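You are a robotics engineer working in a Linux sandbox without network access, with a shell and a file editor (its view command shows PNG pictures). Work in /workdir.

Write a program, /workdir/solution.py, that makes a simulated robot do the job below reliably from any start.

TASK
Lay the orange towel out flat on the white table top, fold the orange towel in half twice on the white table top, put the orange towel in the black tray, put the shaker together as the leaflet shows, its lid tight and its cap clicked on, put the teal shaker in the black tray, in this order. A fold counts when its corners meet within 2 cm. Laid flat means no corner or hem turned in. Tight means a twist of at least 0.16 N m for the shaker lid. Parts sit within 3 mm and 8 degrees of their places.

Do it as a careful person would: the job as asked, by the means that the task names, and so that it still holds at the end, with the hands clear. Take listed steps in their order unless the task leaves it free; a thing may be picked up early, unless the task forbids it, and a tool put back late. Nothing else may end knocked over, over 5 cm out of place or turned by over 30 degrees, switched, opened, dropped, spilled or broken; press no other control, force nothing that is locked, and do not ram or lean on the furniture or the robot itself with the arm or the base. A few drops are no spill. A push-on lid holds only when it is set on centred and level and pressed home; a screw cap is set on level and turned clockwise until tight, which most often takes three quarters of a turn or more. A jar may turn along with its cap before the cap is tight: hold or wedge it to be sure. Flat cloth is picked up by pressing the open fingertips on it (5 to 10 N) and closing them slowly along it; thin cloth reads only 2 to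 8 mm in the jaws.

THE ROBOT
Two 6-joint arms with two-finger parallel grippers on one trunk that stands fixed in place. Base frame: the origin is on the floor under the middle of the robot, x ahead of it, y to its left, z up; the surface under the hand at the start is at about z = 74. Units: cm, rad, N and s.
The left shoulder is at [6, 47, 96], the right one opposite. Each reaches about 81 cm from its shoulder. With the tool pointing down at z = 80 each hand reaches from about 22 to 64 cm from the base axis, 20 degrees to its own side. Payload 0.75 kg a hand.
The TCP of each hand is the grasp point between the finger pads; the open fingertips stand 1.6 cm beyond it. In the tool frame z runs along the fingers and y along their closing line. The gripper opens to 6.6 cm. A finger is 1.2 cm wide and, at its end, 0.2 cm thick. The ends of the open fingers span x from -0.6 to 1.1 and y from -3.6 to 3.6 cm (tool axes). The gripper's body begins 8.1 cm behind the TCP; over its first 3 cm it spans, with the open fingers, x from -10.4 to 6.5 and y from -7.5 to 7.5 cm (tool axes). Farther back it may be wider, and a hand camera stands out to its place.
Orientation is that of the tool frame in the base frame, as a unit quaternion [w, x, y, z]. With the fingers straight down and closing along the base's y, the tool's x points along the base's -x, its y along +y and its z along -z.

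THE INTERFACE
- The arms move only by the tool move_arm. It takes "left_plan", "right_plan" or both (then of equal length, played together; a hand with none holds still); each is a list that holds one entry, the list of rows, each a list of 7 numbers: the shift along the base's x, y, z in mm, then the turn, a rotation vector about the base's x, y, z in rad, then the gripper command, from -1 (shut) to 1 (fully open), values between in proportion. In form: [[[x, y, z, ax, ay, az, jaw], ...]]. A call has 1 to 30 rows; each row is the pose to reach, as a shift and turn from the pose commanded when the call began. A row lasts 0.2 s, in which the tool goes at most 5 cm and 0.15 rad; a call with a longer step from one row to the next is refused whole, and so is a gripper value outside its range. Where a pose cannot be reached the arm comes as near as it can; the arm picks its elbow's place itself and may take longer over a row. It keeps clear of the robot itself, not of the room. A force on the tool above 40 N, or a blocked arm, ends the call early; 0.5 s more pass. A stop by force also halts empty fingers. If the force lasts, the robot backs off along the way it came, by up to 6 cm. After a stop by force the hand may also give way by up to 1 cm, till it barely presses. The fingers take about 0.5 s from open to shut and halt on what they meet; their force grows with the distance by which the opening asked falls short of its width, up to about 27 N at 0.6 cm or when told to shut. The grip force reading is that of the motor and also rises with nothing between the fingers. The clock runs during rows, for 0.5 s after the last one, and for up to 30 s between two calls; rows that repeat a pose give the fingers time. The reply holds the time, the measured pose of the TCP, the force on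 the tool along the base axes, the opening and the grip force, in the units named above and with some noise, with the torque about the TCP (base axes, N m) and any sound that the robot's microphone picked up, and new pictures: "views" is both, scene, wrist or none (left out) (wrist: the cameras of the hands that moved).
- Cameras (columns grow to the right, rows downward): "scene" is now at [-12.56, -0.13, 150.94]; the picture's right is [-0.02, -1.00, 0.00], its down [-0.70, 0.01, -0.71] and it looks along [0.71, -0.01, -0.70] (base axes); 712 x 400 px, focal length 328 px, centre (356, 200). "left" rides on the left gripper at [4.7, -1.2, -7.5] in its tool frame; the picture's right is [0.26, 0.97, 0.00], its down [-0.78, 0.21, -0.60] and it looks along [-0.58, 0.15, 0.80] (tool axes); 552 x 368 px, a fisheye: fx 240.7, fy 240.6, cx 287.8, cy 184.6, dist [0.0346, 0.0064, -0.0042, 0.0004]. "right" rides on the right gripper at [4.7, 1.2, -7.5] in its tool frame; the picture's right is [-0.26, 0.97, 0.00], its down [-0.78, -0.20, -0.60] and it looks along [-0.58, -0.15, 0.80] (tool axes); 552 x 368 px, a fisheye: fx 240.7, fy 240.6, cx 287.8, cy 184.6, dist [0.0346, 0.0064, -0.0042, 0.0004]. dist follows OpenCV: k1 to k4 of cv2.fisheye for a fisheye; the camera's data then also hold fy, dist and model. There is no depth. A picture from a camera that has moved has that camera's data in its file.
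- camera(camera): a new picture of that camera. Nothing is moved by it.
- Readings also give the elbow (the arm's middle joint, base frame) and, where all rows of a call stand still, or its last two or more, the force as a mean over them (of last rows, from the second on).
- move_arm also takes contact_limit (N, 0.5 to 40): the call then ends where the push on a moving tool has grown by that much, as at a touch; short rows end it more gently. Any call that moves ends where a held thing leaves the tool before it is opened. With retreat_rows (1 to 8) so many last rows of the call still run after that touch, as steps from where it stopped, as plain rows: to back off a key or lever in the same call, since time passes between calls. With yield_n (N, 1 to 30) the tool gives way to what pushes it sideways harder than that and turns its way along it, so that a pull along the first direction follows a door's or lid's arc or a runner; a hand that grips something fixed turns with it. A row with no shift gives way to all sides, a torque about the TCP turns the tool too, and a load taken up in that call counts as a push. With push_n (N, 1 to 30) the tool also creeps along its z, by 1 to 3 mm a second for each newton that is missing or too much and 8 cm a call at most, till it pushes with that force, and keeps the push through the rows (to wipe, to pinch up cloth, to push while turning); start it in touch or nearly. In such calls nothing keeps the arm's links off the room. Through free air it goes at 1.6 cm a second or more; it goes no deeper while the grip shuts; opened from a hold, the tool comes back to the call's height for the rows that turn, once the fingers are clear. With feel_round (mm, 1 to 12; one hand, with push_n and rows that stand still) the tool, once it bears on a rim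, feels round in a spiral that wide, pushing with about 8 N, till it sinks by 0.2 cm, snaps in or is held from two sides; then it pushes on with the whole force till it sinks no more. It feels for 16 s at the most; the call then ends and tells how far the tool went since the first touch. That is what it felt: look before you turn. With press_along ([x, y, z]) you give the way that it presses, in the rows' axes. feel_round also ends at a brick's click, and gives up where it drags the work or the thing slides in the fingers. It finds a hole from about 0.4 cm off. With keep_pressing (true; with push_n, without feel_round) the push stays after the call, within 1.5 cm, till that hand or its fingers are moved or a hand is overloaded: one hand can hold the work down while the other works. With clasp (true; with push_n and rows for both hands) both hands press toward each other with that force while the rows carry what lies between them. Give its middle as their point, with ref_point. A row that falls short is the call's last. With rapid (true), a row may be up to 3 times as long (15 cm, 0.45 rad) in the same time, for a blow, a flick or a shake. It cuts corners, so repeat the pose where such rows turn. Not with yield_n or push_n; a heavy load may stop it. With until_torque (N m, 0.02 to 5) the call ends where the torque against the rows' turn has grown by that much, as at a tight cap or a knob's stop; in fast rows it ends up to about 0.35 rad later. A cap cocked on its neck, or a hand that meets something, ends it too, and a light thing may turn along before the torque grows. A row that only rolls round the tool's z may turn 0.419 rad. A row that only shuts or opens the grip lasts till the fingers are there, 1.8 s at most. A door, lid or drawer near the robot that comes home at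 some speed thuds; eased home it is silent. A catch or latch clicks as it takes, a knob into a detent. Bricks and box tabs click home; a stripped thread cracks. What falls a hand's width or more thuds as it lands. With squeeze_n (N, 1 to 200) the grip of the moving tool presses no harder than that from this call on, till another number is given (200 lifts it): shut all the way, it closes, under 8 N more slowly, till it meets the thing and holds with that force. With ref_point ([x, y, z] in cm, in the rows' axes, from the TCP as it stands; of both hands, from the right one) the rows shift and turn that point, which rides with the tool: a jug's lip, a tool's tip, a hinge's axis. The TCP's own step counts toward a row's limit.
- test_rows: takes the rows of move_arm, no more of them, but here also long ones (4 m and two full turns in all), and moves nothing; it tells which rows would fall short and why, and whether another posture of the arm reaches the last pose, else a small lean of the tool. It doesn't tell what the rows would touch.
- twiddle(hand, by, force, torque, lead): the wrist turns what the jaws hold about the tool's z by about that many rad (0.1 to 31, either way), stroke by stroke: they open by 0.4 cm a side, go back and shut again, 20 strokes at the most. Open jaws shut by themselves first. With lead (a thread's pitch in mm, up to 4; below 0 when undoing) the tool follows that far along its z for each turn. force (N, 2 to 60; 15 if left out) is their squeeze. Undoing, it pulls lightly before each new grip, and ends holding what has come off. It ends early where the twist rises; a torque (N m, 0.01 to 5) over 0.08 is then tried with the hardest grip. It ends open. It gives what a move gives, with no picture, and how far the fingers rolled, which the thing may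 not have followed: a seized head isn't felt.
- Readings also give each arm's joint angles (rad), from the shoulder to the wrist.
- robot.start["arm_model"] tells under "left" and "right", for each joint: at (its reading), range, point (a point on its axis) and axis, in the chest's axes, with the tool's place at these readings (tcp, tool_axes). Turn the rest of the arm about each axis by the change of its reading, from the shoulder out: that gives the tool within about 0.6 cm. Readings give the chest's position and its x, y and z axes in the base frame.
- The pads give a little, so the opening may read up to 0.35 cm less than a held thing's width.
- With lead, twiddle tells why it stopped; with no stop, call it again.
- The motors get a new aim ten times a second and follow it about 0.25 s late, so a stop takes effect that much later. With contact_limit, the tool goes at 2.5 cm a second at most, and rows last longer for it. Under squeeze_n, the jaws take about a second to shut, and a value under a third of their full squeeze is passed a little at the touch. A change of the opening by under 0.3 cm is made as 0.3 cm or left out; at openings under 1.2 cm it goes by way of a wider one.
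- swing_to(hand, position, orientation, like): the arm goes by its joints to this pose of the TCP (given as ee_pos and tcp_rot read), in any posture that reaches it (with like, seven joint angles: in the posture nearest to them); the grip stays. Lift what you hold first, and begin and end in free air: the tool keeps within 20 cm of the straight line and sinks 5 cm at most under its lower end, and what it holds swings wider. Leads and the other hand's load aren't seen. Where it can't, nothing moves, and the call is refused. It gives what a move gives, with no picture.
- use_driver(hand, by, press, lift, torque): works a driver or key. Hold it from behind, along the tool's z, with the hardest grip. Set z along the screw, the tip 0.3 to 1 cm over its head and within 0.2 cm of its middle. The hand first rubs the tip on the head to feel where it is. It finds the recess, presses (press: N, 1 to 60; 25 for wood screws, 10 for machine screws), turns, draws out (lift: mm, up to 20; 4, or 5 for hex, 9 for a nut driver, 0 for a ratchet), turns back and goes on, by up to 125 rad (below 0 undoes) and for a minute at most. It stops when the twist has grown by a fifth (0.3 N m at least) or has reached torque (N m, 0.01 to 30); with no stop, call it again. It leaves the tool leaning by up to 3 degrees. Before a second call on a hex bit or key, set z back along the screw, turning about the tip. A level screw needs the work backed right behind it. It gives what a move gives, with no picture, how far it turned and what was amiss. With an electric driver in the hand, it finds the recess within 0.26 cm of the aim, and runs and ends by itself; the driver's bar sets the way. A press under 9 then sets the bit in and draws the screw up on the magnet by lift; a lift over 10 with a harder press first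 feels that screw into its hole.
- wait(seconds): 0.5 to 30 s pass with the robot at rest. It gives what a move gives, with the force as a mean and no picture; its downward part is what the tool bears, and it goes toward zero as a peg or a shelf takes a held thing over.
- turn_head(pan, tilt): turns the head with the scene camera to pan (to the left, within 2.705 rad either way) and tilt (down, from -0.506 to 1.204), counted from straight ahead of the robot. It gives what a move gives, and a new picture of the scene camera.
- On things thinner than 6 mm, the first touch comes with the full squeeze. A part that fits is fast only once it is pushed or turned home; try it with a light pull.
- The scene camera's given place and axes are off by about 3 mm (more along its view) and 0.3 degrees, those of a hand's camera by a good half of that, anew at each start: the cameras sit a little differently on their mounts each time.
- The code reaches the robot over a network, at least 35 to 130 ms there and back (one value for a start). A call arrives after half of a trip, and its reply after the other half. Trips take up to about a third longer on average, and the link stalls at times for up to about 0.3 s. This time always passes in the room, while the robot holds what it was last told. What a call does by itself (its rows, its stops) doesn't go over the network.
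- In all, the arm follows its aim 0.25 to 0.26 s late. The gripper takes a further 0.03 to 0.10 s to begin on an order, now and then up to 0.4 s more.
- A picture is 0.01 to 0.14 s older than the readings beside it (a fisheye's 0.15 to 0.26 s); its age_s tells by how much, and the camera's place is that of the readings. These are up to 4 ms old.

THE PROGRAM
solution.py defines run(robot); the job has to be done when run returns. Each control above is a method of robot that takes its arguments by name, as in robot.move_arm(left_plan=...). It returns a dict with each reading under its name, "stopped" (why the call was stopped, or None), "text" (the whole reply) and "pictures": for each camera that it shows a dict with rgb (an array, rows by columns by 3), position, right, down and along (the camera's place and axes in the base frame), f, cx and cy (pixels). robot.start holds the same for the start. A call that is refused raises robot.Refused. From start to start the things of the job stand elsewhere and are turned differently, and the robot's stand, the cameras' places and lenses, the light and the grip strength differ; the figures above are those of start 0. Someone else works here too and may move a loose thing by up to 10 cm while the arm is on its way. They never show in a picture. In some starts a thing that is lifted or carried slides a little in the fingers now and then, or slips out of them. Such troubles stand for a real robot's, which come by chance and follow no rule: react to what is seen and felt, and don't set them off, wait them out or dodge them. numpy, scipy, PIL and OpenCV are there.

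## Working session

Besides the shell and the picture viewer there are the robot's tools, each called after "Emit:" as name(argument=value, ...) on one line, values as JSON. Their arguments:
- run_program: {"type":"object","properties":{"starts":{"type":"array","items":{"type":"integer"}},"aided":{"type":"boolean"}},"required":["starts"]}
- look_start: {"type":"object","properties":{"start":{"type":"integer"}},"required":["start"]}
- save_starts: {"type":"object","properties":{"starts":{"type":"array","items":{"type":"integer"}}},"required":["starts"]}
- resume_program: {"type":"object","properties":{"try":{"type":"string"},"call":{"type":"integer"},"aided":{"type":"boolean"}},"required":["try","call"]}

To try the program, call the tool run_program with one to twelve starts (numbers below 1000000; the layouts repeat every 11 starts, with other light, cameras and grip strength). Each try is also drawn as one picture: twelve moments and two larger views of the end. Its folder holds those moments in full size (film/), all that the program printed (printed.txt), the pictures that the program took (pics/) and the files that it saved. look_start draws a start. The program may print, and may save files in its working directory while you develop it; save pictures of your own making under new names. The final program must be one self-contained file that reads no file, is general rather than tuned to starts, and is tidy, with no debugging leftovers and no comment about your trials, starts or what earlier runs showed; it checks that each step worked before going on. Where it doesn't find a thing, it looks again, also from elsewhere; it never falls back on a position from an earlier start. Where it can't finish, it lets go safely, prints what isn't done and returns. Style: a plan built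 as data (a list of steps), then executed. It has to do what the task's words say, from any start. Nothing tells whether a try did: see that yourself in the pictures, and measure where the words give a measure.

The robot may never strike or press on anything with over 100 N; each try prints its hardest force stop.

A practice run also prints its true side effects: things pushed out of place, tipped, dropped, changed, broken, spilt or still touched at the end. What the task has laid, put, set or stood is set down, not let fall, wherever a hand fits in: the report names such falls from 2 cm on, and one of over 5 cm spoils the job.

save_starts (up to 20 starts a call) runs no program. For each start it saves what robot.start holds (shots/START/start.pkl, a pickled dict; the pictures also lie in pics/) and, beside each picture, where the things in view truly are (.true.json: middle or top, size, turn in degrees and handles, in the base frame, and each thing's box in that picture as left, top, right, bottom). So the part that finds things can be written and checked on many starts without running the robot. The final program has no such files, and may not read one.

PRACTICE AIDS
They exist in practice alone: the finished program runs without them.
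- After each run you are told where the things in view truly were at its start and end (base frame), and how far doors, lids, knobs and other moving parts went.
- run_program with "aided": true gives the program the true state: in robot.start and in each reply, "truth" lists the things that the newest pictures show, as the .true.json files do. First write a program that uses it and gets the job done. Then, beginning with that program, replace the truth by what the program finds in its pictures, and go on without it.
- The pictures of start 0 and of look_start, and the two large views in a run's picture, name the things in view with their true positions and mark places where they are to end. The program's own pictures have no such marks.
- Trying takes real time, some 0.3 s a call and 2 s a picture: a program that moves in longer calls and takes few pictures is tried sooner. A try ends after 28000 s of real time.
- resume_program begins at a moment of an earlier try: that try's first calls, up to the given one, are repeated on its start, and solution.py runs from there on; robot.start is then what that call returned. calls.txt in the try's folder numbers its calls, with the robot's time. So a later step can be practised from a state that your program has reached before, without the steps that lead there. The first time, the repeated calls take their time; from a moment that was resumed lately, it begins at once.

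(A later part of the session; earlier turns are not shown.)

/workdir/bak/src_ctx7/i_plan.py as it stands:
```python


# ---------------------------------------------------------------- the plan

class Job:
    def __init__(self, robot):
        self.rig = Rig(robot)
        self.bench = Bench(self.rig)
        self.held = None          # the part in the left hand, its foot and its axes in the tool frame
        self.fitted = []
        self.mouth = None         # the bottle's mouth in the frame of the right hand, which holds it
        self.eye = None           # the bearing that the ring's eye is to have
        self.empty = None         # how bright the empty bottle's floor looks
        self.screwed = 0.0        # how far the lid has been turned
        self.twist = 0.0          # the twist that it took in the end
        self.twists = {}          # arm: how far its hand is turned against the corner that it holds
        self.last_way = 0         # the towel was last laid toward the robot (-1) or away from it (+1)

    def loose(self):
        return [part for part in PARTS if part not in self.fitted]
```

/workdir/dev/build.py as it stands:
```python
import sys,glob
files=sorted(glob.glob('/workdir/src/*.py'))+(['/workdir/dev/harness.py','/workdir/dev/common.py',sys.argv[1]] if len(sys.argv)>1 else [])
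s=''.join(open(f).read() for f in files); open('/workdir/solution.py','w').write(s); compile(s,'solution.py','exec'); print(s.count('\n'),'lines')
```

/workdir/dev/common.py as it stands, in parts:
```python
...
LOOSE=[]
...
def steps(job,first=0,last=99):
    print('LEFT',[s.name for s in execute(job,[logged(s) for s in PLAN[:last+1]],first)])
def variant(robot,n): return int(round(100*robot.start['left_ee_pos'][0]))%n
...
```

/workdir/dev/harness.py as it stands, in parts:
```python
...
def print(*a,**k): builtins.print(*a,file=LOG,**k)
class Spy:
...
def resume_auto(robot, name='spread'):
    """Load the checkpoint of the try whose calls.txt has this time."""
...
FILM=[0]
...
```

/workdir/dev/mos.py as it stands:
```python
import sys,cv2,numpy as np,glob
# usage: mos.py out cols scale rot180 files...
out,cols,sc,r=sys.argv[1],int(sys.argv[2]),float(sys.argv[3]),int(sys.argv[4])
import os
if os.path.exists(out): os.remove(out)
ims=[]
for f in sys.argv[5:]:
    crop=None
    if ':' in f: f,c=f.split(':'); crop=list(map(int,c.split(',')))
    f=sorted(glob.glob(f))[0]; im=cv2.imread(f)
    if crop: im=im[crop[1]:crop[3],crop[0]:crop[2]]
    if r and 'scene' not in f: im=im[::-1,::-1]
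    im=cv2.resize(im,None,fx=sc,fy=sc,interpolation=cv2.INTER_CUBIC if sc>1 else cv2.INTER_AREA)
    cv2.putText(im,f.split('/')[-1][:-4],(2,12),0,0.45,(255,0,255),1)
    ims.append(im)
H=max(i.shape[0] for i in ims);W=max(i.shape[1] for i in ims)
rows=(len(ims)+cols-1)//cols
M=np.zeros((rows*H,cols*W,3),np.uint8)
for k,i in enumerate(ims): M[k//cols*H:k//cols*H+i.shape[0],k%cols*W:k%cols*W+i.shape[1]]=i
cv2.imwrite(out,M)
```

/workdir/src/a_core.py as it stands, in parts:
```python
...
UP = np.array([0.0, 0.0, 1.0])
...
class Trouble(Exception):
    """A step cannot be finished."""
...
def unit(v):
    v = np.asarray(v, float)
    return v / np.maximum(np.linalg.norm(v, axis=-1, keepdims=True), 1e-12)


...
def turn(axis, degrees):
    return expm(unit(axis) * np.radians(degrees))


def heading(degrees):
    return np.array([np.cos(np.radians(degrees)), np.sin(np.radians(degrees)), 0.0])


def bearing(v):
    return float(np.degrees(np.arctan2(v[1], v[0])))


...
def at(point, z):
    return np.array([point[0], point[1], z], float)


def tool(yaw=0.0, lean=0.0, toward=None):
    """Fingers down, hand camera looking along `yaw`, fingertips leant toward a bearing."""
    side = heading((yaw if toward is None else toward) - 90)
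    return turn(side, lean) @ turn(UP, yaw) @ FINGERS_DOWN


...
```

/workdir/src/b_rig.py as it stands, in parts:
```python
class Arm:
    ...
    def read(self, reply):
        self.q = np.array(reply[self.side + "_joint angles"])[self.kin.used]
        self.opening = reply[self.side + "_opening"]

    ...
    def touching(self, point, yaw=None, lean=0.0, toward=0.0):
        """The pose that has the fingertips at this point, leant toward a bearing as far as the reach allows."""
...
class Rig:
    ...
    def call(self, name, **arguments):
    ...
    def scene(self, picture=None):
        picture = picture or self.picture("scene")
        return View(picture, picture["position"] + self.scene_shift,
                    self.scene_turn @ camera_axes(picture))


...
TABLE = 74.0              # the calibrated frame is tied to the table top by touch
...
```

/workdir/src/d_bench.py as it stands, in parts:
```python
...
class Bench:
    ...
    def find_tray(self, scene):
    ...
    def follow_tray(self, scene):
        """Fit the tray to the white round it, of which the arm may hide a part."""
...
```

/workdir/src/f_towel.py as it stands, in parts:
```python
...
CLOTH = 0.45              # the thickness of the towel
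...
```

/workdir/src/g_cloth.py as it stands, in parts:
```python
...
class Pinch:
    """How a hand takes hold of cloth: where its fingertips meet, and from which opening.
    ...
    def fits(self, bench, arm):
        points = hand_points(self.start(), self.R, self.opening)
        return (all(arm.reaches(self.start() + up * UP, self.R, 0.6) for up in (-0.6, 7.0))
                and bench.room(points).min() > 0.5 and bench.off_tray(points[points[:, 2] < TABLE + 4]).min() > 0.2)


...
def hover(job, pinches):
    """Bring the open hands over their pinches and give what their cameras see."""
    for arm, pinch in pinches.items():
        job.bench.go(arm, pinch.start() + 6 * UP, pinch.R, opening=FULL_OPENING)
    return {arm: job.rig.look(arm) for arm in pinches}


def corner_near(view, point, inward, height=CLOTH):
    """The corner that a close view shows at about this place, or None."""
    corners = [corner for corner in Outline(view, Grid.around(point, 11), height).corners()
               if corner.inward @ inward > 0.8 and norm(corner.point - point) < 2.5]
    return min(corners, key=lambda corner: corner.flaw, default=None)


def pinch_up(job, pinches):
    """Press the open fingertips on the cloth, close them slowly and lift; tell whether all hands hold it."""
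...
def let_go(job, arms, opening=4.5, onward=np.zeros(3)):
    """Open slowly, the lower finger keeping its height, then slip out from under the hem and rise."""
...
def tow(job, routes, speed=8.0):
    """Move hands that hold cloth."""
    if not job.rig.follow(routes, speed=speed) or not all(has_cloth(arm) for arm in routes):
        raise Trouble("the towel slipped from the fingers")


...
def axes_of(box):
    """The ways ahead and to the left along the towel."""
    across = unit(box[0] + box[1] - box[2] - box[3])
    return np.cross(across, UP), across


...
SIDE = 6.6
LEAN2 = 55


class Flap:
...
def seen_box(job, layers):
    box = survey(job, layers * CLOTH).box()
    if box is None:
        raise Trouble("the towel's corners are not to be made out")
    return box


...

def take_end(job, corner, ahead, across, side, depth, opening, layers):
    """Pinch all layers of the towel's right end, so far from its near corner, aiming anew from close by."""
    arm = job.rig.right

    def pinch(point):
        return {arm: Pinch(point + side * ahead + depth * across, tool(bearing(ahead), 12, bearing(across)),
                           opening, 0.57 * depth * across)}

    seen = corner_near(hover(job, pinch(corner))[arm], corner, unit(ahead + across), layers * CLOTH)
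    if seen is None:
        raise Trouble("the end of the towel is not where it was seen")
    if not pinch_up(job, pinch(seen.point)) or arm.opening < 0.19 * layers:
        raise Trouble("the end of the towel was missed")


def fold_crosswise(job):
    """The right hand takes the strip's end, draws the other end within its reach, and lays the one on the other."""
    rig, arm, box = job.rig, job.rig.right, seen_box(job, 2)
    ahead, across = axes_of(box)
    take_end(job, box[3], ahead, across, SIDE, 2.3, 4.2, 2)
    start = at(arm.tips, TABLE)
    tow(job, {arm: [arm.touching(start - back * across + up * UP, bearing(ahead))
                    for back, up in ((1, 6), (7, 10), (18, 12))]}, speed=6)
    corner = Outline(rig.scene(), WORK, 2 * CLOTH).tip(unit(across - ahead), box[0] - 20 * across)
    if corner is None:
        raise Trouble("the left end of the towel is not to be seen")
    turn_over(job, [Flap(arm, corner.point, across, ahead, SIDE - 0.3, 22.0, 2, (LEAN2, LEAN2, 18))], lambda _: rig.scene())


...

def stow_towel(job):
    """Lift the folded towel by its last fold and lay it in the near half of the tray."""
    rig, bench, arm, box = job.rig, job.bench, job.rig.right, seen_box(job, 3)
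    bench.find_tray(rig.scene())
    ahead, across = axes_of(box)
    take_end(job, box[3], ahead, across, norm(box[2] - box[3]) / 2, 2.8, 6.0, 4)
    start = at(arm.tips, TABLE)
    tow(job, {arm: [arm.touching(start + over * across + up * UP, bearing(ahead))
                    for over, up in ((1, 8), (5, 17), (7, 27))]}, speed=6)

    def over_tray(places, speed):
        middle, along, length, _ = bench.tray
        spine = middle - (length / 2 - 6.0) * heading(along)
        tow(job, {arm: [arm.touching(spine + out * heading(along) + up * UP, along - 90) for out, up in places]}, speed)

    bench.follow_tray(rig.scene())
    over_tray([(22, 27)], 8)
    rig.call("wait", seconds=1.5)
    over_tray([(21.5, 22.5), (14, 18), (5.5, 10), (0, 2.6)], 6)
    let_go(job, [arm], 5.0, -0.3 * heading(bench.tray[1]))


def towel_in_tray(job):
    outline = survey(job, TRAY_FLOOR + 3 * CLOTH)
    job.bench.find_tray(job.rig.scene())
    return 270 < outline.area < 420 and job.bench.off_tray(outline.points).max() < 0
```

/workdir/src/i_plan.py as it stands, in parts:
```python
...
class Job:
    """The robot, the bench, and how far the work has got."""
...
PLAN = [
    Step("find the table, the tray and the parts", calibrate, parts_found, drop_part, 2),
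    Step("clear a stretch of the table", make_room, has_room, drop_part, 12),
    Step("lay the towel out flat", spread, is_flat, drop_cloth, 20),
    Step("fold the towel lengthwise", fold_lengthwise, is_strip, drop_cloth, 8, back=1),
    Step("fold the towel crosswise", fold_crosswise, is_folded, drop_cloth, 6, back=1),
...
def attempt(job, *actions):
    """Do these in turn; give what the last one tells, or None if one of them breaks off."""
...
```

```bash
cd /workdir; cut -c1-220 runs/044*/log.txt
```

```text
resumed /workdir/runs/027_start0/ck_spread.pkl 262 262 0.0
pinch_up -> True
>> pinch_up c274 [[29.9, 20.9, 74.4], [30.5, -24.0, 74.3], [56.7, -22.6, 77.0], [55.9, 20.5, 76.3]] 0.93 77.4 open 0.4 0.4 sides [44.9  26.24 43.11 26.  ] diag [51.09 51.24]
     K [29.94 20.58] reach 11.30 excess 0.63
     K [ 30.97 -23.77] reach 11.30 excess 1.96
     K [30.27 20.56] reach 11.30 excess -0.47
     K [ 30.77 -23.59] reach 11.30 excess -0.00
>> before_let_go c283 [[29.0, 20.6, 74.5], [31.3, -23.9, 74.3], [33.0, -22.0, 76.1], [33.7, 21.6, 75.1]] 0.51 76.2 open 0.38 0.36 sides [44.56  2.55 43.61  4.81] diag [42.79 45.56]
>> let_go c286 [[28.8, 20.5, 74.3], [31.2, -23.9, 74.3], [31.3, -22.7, 74.9], [29.1, 21.2, 74.9]] 0.52 75.5 open 3.46 3.47 sides [44.46  1.2  43.96  0.76] diag [43.27 45.15]
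   box ([[29.5, 20.9], [43.4, 21.4], [45.6, -23.0], [31.3, -23.5]], array([13.93, 44.45, 14.26, 44.49])) [0.82, 0.2, 0.67, 0.25] area 654
>> fold_lengthwise c291 [[28.8, 20.5, 74.3], [31.2, -23.9, 74.3], [31.3, -22.7, 74.9], [29.1, 21.2, 74.9]] 0.52 75.5 open 3.46 3.47 sides [44.46  1.2  43.96  0.76] diag [43.27 45.15]
CHECK fold_lengthwise True c291 t634 gaps [0.76 1.2 ]
== checkpoint fold_lengthwise call 291 t 634.0 real 70
done: fold the towel lengthwise
pinch_up -> True
>> pinch_up c300 [[28.7, 19.4, 74.3], [34.3, -24.4, 74.8], [32.5, -22.6, 78.3], [29.1, 19.9, 75.0]] 0.5 79.1 open 3.46 0.47 sides [44.16  2.55 42.64  0.64] diag [42.17 44.6 ]
     K [29.91 -0.41] reach 18.80 excess 5.67
     K [29.81 -0.39] reach 18.80 excess 1.95
     K [29.92 -0.32] reach 20.30 excess 0.28
     K [29.83 -0.39] reach 20.55 excess 0.26
     K [30.07 -0.36] reach 20.79 excess 0.24
>> before_let_go c314 [[29.8, 0.9, 74.3], [30.3, 0.2, 78.3], [30.3, 1.3, 77.4], [30.1, 1.5, 75.1]] 0.27 79.5 open 3.46 0.45 sides [0.86 1.1  0.28 0.67] diag [0.64 1.32]
>> let_go c317 [[29.8, 1.1, 74.3], [29.5, 0.9, 76.3], [29.9, 2.1, 75.5], [30.1, 1.6, 74.9]] 0.27 77.6 open 3.46 4.0 sides [0.36 1.26 0.54 0.58] diag [1.   0.92]
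   box ([[30.3, 2.0], [44.6, 1.5], [45.8, -19.4], [30.3, -21.0]], array([14.27, 20.97, 15.5 , 23.01])) [0.87, 0.59, 0.66, 0.56] area 346
>> fold_crosswise c321 [[29.8, 1.1, 74.3], [29.5, 0.9, 76.3], [29.9, 2.1, 75.5], [30.1, 1.6, 74.9]] 0.27 77.6 open 3.46 4.0 sides [0.36 1.26 0.54 0.58] diag [1.   0.92]
CHECK fold_crosswise True c321 t683 gaps [0.36 0.54 0.58 0.92 1.   1.26]
== checkpoint fold_crosswise call 321 t 682.8 real 166
done: fold the towel crosswise
pinch_up -> True
>> pinch_up c331 [[29.8, 0.3, 74.3], [29.5, 0.0, 76.4], [29.9, 1.2, 75.5], [30.1, 0.8, 74.9]] 0.25 79.8 open 3.46 0.88 sides [0.42 1.26 0.45 0.58] diag [0.91 1.  ]
>> before_let_go c339 [[58.6, -35.5, 74.7], [59.1, -36.2, 76.9], [60.7, -38.2, 75.7], [60.1, -36.5, 75.5]] 0.25 78.8 open 3.46 0.83 sides [0.86 2.56 1.8  1.8 ] diag [3.42 1.04]
>> let_go c342 [[58.6, -35.5, 74.7], [59.2, -36.2, 76.8], [60.7, -38.2, 75.7], [60.2, -36.5, 75.5]] 0.26 78.3 open 3.46 5.0 sides [0.92 2.5  1.77 1.89] diag [3.42 1.04]
>> stow_towel c347 [[58.6, -35.5, 74.7], [59.2, -36.2, 76.8], [60.7, -38.2, 75.7], [60.2, -36.5, 75.5]] 0.26 78.3 open 3.46 5.0 sides [0.92 2.5  1.77 1.89] diag [3.42 1.04]
CHECK stow_towel True c347 t739 gaps [0.92 1.04 1.77 1.89 2.5  3.42]
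== checkpoint stow_towel call 347 t 739.4 real 283
done: put the towel in the tray
LEFT []
```

```bash
cd /workdir
python3 - <<'E'
p='src/g_cloth.py'; s=open(p).read()
old=s[s.index('def take_end('):s.index('def fold_crosswise(')]
s=s.replace(old,'''def take_end(job, corner, ahead, inward, side, layers):
    """Pinch all layers of an end of the folded towel, so far from its near corner, aiming anew from close by."""
    arm, depth, opening = job.rig.right, 1.8 + 0.25 * layers, 2.4 + 0.9 * layers

    def pinch(point):
        for lean in range(0, 31, 3):
            R = turn(np.cross(ahead, UP), lean) @ tool(bearing(ahead), 12, bearing(inward))
            option = Pinch(point + side * ahead + depth * inward, R, opening, 0.57 * depth * inward)
            if option.fits(job.bench, arm):
                return {arm: option}
        raise Trouble("the end of the towel cannot be got at")

    seen = corner_near(hover(job, pinch(corner))[arm], corner, unit(ahead + inward), layers * CLOTH)
    if seen is None:
        raise Trouble("the end of the towel is not where it was seen")
    if not pinch_up(job, pinch(seen.point)) or arm.opening < 0.19 * layers:
        raise Trouble("the end of the towel was missed")


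''')
s=s.replace("take_end(job, box[3], ahead, across, SIDE, 2.3, 4.2, 2)","take_end(job, box[3], ahead, across, SIDE, 2)")
old=s[s.index('def stow_towel('):s.index('def towel_in_tray(')]
s=s.replace(old,'''def stow_towel(job):
    """Lift the folded towel by its open end, which keeps the layers together, and lay it in the near half of the tray."""
    rig, bench, arm, box = job.rig, job.bench, job.rig.right, seen_box(job, 3)
    bench.find_tray(rig.scene())
    ahead, across = axes_of(box)
    take_end(job, box[0], ahead, -across, 6.3, 4)
    start = at(arm.tips, TABLE)
    tow(job, {arm: [arm.touching(start - over * across + up * UP, bearing(ahead))
                    for over, up in ((1.5, 8), (7, 17), (14, 26))]}, speed=6)

    def over_tray(places, speed):
        middle, along, length, _ = bench.tray
        end = middle - (length / 2 - 6.0) * heading(along) - 1.0 * heading(along + 90)
        tow(job, {arm: [arm.touching(end + out * heading(along) + up * UP, along + 90, lean, along)
                        for out, up, lean in places]}, speed)

    bench.follow_tray(rig.scene())
    over_tray([(22, 26, 0)], 8)
    rig.call("wait", seconds=1.5)
    over_tray([(22, 22, 0), (15, 17.5, 10), (6, 9, 25), (0, 2.8, 25)], 6)
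    let_go(job, [arm], 4.5, -0.7 * heading(bench.tray[1]))


''')
open(p,'w').write(s)
E
cat > dev/x7.py <<'E'
def main(robot):
    LOOSE[:]=['fold_lengthwise','fold_crosswise','stow_towel']
    job=resume_auto(robot); steps(job,3,4); FILM[:]=[1,'orange towel']; steps(job,5,5)
E
python3 dev/build.py dev/x7.py
```

```text
2476 lines
```

Emit:
resume_program(try="027_start0", call=262, aided=true)

```text
start 0: the program ran to its end; ended at 734 s after 111 calls; force stops 0; side effects: none; picture: runs/045_start0/film.png
truly, at the start (base frame, cm): orange towel middle [62.5, 12.7, 76.5], its own corners [[65.9, 21.6, 74.3], [59.9, 7.1, 74.3], [56.5, -2.1, 74.3], [67.2, 23.5, 74.3]], 24% lying open; white table top top [59.5, -9.0, 74.0], turned -90.0 degrees; black tray top [52.1, -42.5, 74.4], turned -99.0 degrees; teal shaker middle [49.6, 15.8, 81.5], turned -106.0 degrees; whisk ball middle [41.0, 9.6, 75.8], turned -88.0 degrees; yellow strainer middle [34.0, 34.8, 75.1], turned -79.0 degrees; carry ring middle [44.3, 30.1, 74.4], turned 16.0 degrees; shaker lid middle [54.9, 27.5, 76.3], turned 87.0 degrees; spout cap middle [35.7, 11.7, 74.8], turned 89.0 degrees; blue tap lever middle [42.7, 44.7, 74.8], turned -90.0 degrees; white tap lever middle [51.7, 44.7, 74.8], turned -90.0 degrees; orange seal cup middle [41.5, 51.8, 74.6], turned -90.0 degrees; coil spring middle [46.5, 51.7, 74.7], turned -90.0 degrees; screw bonnet middle [52.5, 50.8, 74.8], turned 90.0 degrees
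truly, at the end (base frame, cm): orange towel middle [46.9, -43.1, 75.5], its own corners [[36.0, -48.0, 74.7], [35.0, -46.8, 77.0], [34.9, -46.7, 76.1], [34.7, -47.0, 75.6]], 27% lying open; white table top top [59.5, -9.0, 74.0], turned -90.0 degrees; black tray top [52.0, -42.4, 74.4], turned -99.0 degrees; teal shaker middle [58.9, 34.7, 81.5], turned -94.0 degrees; whisk ball middle [33.7, 24.6, 75.8], turned -109.0 degrees; yellow strainer middle [34.0, 34.8, 75.1], turned -79.0 degrees; carry ring middle [44.3, 30.1, 74.4], turned 16.0 degrees; shaker lid middle [54.9, 27.5, 76.3], turned 87.0 degrees; spout cap middle [27.2, 27.2, 74.8], turned 81.0 degrees; orange seal cup middle [41.5, 57.3, 74.6], turned -90.0 degrees; orange seal cup middle [41.5, 51.8, 74.6], turned -90.0 degrees; blue tap lever middle [42.7, 44.7, 74.8], turned -90.0 degrees; folded blue t-shirt middle [44.5, -72.7, 79.2], turned -90.0 degrees; folded blue t-shirt middle [44.5, -73.2, 77.1], turned -89.0 degrees; folded blue t-shirt middle [44.5, -72.7, 75.0], turned -91.0 degrees; screw bonnet middle [52.5, 57.8, 74.8], turned 90.0 degrees
```

```bash
cd /workdir; cut -c1-200 runs/045*/log.txt | grep -v "^==\|^done\|^pinch_up"; ls runs/045*/v/*.png | xargs -n1 basename | tr '\n' ' '
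```

```text
resumed /workdir/runs/027_start0/ck_spread.pkl 262 262 0.0
>> pinch_up c274 [[30.5, 21.2, 74.4], [30.6, -23.6, 74.3], [56.7, -22.4, 77.4], [56.2, 20.2, 76.6]] 0.94 77.9 open 0.38 0.38 sides [44.8  26.13 42.6  25.72] diag [50.87 50.73]
     K [30.35 20.85] reach 11.30 excess 3.09
     K [ 31.04 -23.34] reach 11.30 excess 1.61
     K [30.67 20.83] reach 11.30 excess -0.37
     K [ 31.16 -23.47] reach 11.30 excess -0.36
>> before_let_go c283 [[30.0, 21.1, 74.5], [30.7, -23.6, 74.3], [33.6, -21.8, 76.3], [33.7, 21.6, 75.4]] 0.52 77.2 open 0.34 0.36 sides [44.71  3.41 43.4   3.73] diag [43.05 45.3 ]
>> let_go c286 [[30.2, 21.1, 74.4], [30.8, -23.6, 74.3], [31.1, -22.4, 74.9], [30.8, 21.1, 76.3]] 0.52 76.3 open 3.55 3.46 sides [44.7   1.24 43.5   0.6 ] diag [43.51 44.7 ]
   box ([[30.5, 20.9], [44.8, 21.2], [45.2, -23.0], [30.9, -23.2]], array([14.29, 44.21, 14.33, 44.13])) [0.67, 0.52, 0.56, 0.34] area 652
>> fold_lengthwise c291 [[30.2, 21.1, 74.4], [30.8, -23.6, 74.3], [31.1, -22.4, 74.9], [30.8, 21.1, 76.3]] 0.52 76.3 open 3.55 3.46 sides [44.7   1.24 43.5   0.6 ] diag [43.51 44.7 ]
CHECK fold_lengthwise True c291 t634 gaps [0.6  1.24]
>> pinch_up c300 [[29.9, 19.8, 74.4], [33.0, -24.0, 76.7], [32.8, -22.8, 77.9], [30.4, 19.8, 76.2]] 0.5 79.0 open 3.55 0.49 sides [43.91  1.22 42.67  0.5 ] diag [42.7  43.88]
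     K [30.15 -0.68] reach 18.80 excess 4.96
     K [30.18 -0.61] reach 18.80 excess 1.39
     K [30.2  -0.59] reach 20.05 excess 0.14
>> before_let_go c310 [[29.8, 0.0, 74.3], [30.9, -1.1, 77.7], [30.9, -0.6, 76.9], [30.3, 0.1, 76.1]] 0.27 78.3 open 3.55 0.5 sides [1.56 0.5  0.92 0.51] diag [1.25 1.34]
>> let_go c313 [[29.8, 0.0, 74.3], [30.3, -0.5, 76.6], [30.6, -0.1, 75.9], [29.9, 0.2, 75.7]] 0.27 77.2 open 3.55 3.98 sides [0.71 0.5  0.76 0.22] diag [0.81 0.81]
   box ([[29.8, -0.2], [45.5, 0.0], [45.8, -20.8], [30.3, -21.9]], array([15.68, 20.89, 15.56, 21.77])) [0.6, 0.78, 0.82, 0.58] area 348
>> fold_crosswise c317 [[29.8, 0.0, 74.3], [30.3, -0.5, 76.6], [30.6, -0.1, 75.9], [29.9, 0.2, 75.7]] 0.27 77.2 open 3.55 3.98 sides [0.71 0.5  0.76 0.22] diag [0.81 0.81]
CHECK fold_crosswise True c317 t680 gaps [0.22 0.5  0.71 0.76 0.81 0.81]
LEFT []
   film c320 orange towel [[29.8, 0.0, 74.3], [30.3, -0.5, 76.6], [30.6, -0.1, 75.9], [29.9, 0.2, 75.7]] 77.2 l [ 24.83  55.06 102.69] o3.55 r [36.28 -1.29 80.99] o6.57
   film c324 orange towel [[29.8, 0.0, 74.3], [30.3, -0.5, 76.6], [30.6, -0.1, 75.9], [29.9, 0.2, 75.7]] 77.2 l [ 24.83  55.06 102.69] o3.55 r [36.73 -1.15 76.08] o5.98
   film c327 orange towel [[29.8, 0.0, 74.3], [30.3, -0.5, 76.6], [30.6, -0.1, 75.9], [29.9, 0.2, 75.7]] 77.2 l [ 24.83  55.06 102.69] o3.55 r [36.67 -1.12 76.12] o5.98
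   film c330 orange towel [[29.8, 0.0, 74.4], [30.4, -0.6, 76.8], [30.6, -0.2, 76.0], [30.0, 0.1, 75.8]] 77.2 l [ 24.83  55.06 102.69] o3.55 r [36.76 -0.96 74.75] o5.90
   film c333 orange towel [[31.3, 0.7, 76.9], [31.5, -0.8, 79.3], [31.7, 0.0, 78.6], [31.7, 0.5, 78.1]] 79.3 l [ 24.83  55.06 102.69] o3.55 r [36.92 -1.76 75.06] o1.76
   film c336 orange towel [[31.1, 0.5, 78.5], [31.3, -1.5, 81.6], [31.5, -0.2, 80.8], [31.6, 0.2, 80.3]] 81.6 l [ 24.83  55.06 102.69] o3.55 r [37.   -1.64 77.29] o1.73
>> pinch_up c339 [[31.1, 0.5, 78.5], [31.3, -1.5, 81.6], [31.5, -0.2, 80.8], [31.6, 0.2, 80.3]] 0.24 81.6 open 3.55 1.73 sides [2.01 1.32 0.41 0.58] diag [0.81 1.73]
   film c340 orange towel [[31.3, -13.8, 101.3], [32.8, -18.4, 104.6], [32.2, -14.5, 104.2], [31.8, -14.1, 103.6]] 104.6 l [ 24.83  55.06 102.69] o3.55 r [ 37.3  -15.17 100.6 ] o1.73
   film c344 orange towel [[58.7, -50.5, 100.9], [62.3, -50.2, 104.8], [59.7, -49.4, 103.8], [59.2, -49.2, 103.5]] 104.8 l [ 24.83  55.06 102.69] o3.55 r [ 61.4  -45.07 100.63] o0.86
   film c347 orange towel [[58.7, -50.5, 100.9], [62.3, -50.2, 104.8], [59.7, -49.4, 103.8], [59.2, -49.2, 103.5]] 104.8 l [ 24.83  55.06 102.69] o3.55 r [ 61.45 -45.06 100.67] o0.86
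   film c351 orange towel [[39.0, -47.9, 78.7], [40.4, -47.2, 82.9], [38.8, -46.3, 81.3], [38.4, -46.3, 80.8]] 82.9 l [ 24.83  55.06 102.69] o3.55 r [ 42.   -42.38  78.37] o0.86
   film c354 orange towel [[36.5, -47.2, 76.3], [37.6, -46.5, 80.4], [36.5, -45.7, 79.0], [36.2, -45.6, 78.5]] 80.4 l [ 24.83  55.06 102.69] o3.55 r [ 39.87 -41.8   76.01] o0.88
>> before_let_go c357 [[36.5, -47.2, 76.3], [37.6, -46.5, 80.4], [36.5, -45.7, 79.0], [36.2, -45.6, 78.5]] 0.25 80.4 open 3.55 0.88 sides [1.3  1.36 0.32 1.63] diag [1.5  1.66]
   film c358 orange towel [[36.2, -47.9, 74.7], [35.2, -46.8, 77.1], [35.2, -46.6, 76.1], [34.9, -46.9, 75.6]] 77.6 l [ 24.83  55.06 102.69] o3.55 r [ 38.89 -41.79  75.88] o4.52
   film c361 orange towel [[36.0, -48.0, 74.7], [35.0, -46.8, 77.0], [34.9, -46.7, 76.1], [34.7, -47.0, 75.6]] 77.5 l [ 24.81  55.05 102.69] o3.55 r [ 37.22 -41.49  82.01] o4.52
>> let_go c364 [[36.0, -48.0, 74.7], [35.0, -46.8, 77.0], [34.9, -46.7, 76.1], [34.7, -47.0, 75.6]] 0.27 77.5 open 3.55 4.52 sides [1.56 0.14 0.36 1.64] diag [1.7  0.36]
   film c365 orange towel [[36.0, -48.0, 74.7], [35.0, -46.8, 77.0], [34.9, -46.7, 76.1], [34.7, -47.0, 75.6]] 77.5 l [ 24.81  55.05 102.69] o3.55 r [ 37.   -41.4   95.69] o4.52
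   film c368 orange towel [[36.0, -48.0, 74.7], [35.0, -46.8, 77.0], [34.9, -46.7, 76.1], [34.7, -47.0, 75.6]] 77.5 l [ 24.81  55.05 102.69] o3.55 r [ 24.77 -54.83 102.82] o4.52
>> stow_towel c373 [[36.0, -48.0, 74.7], [35.0, -46.8, 77.0], [34.9, -46.7, 76.1], [34.7, -47.0, 75.6]] 0.27 77.5 open 3.55 4.52 sides [1.56 0.14 0.36 1.64] diag [1.7  0.36]
CHECK stow_towel True c373 t734 gaps [0.14 0.36 0.36 1.56 1.64 1.7 ]
LEFT []
001_scene_c263.png 002_left_c266.png 003_right_c267.png 004_pinch_up_scene.png 005_scene_c275.png 006_left_c277.png 007_right_c278.png 008_left_c280.png 009_right_c281.png 010_before_let_go_scene.png 011_let_go_scene.png 012_scene_c290.png 013_fold_lengthwise_scene.png 014_scene_c292.png 015_right_c294.png 016_pinch_up_scene.png 017_scene_c302.png 018_scene_c304.png 019_scene_c306.png 020_scene_c308.png 021_before_let_go_scene.png 022_let_go_scene.png 023_scene_c316.png 024_fold_crosswise_scene.png 025_scene_c318.png 026_scene_c319.png 027_film_right_c320.png 028_film_scene_c320.png 029_right_c323.png 030_film_right_c324.png 031_film_scene_c324.png 032_film_right_c327.png 033_film_scene_c327.png 034_film_right_c330.png 035_film_scene_c330.png 036_film_right_c333.png 037_film_scene_c333.png 038_film_right_c336.png 039_film_scene_c336.png 040_pinch_up_scene.png 041_film_right_c340.png 042_film_scene_c340.png 043_scene_c343.png 044_film_right_c344.png 045_film_scene_c344.png 046_film_right_c347.png 047_film_scene_c347.png 048_film_right_c351.png 049_film_scene_c351.png 050_film_right_c354.png 051_film_scene_c354.png 052_before_let_go_scene.png 053_film_right_c358.png 054_film_scene_c358.png 055_film_right_c361.png 056_film_scene_c361.png 057_let_go_scene.png 058_film_right_c365.png 059_film_scene_c365.png 060_film_right_c368.png 061_film_scene_c368.png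 062_scene_c371.png 063_scene_c372.png 064_stow_towel_scene.png 
```

```bash
cd /workdir && V=runs/045_start0/v; python3 dev/mos.py tmp/a.png 4 0.8 1 $V/034* $V/036* $V/038* $V/041* $V/046* $V/050* $V/053* $V/055* 2>/dev/null; python3 dev/mos.py tmp/a.png 4 0.8 1 $V/034*.png $V/036*.png $V/038*.png $V/041*.png $V/046*.png $V/050*.png $V/053*.png $V/055*.png; python3 dev/mos.py tmp/b.png 4 2 1 $V/024*.png:340,170,560,330 $V/042*.png:340,120,560,280 $V/047*.png:380,110,600,270 $V/064*.png:380,150,600,310; python3 -c "
import cv2,numpy as np
a,b=cv2.imread('tmp/a.png'),cv2.imread('tmp/b.png'); w=max(a.shape[1],b.shape[1]); cv2.imwrite('tmp/m.png',np.vstack([np.pad(i,((0,0),(0,w-i.shape[1]),(0,0))) for i in (a,b)]))"
```

```text
(no output)
```

View /workdir/tmp/m.png

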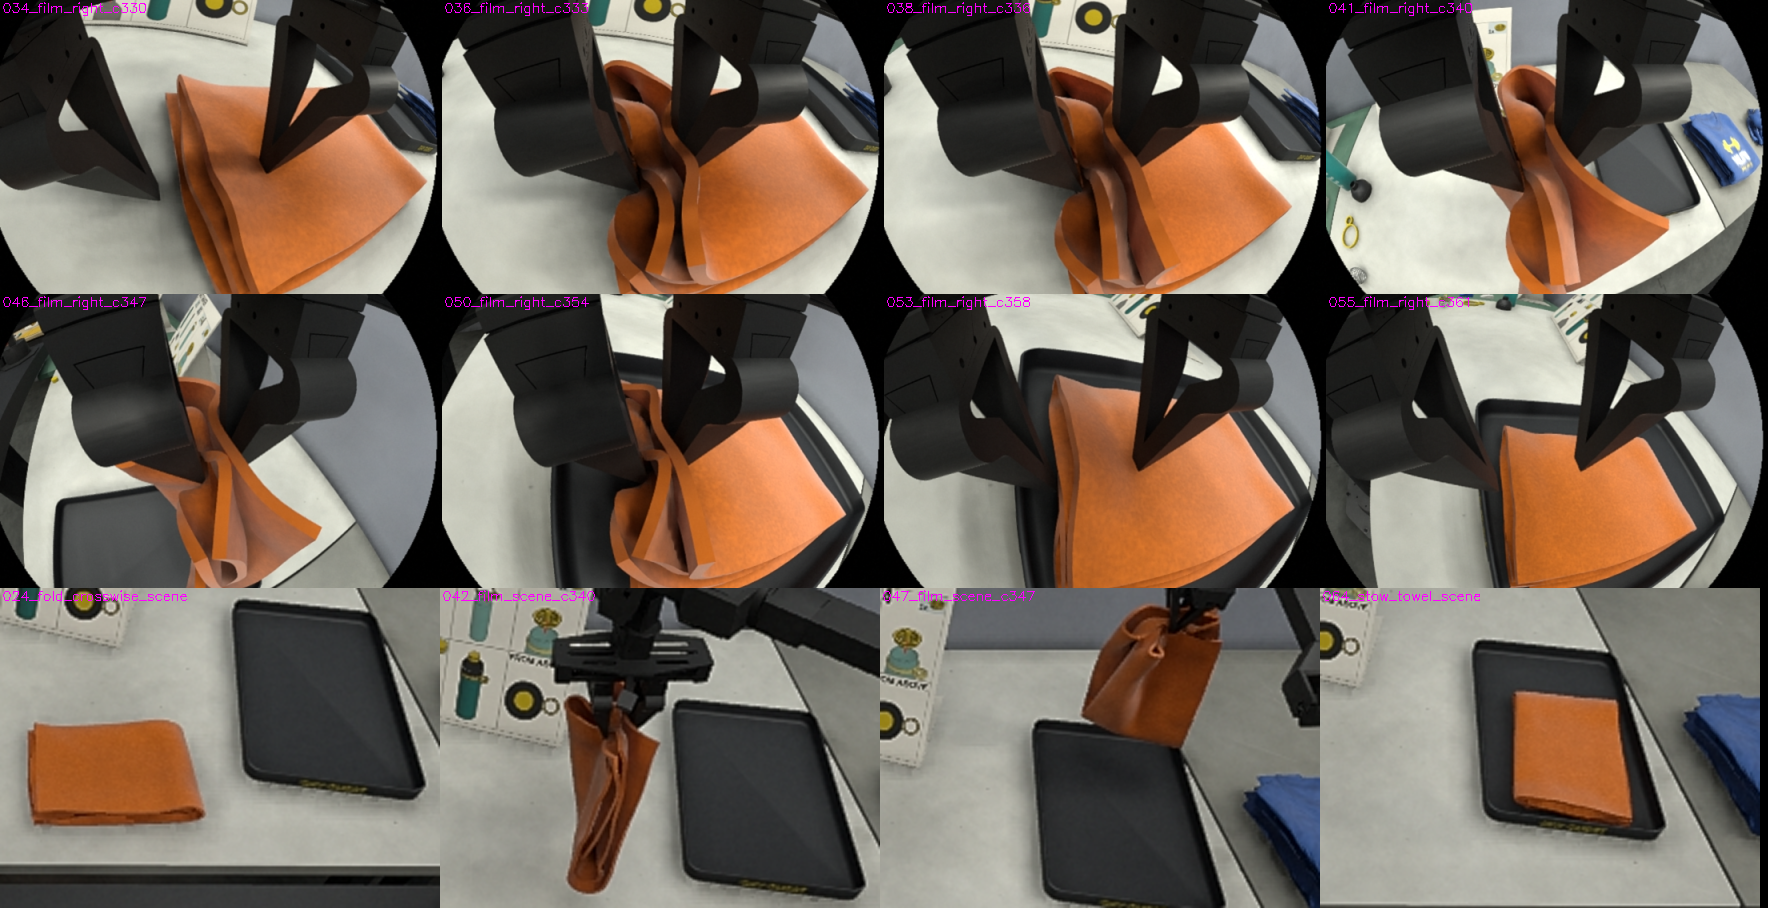

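```bash
cd /workdir && python3 - <<'E'
p='src/g_cloth.py'; s=open(p).read()
s=s.replace("end = middle - (length / 2 - 6.0) * heading(along) - 1.0 * heading(along + 90)","end = middle - (length / 2 - 7.0) * heading(along)")
s=s.replace("(6, 9, 25), (0, 2.8, 25)], 6)","(6, 9, 25), (0, 2.6, LEAN3)], 6)").replace("LEAN2 = 55\n","LEAN2 = 55\nLEAN3 = 25\n")
open(p,'w').write(s)
E
cat > dev/x6.py <<'E'
def main(robot):
    global LEAN3
    LEAN3=(25,42)[variant(robot,2)]; print('LEAN3',LEAN3)
    LOOSE[:]=['fold_lengthwise','fold_crosswise','stow_towel']
    PLAN[2]=PLAN[2]._replace(tries=6)
    job=Job(Spy(robot)); steps(job); attempt(job,clear_hands)
    builtins.print('|'.join(l.strip()[:60] for l in open('log.txt') if l.startswith(('LEFT','trouble')))[:400])
E
python3 dev/build.py dev/x6.py
```

```text
2481 lines
```

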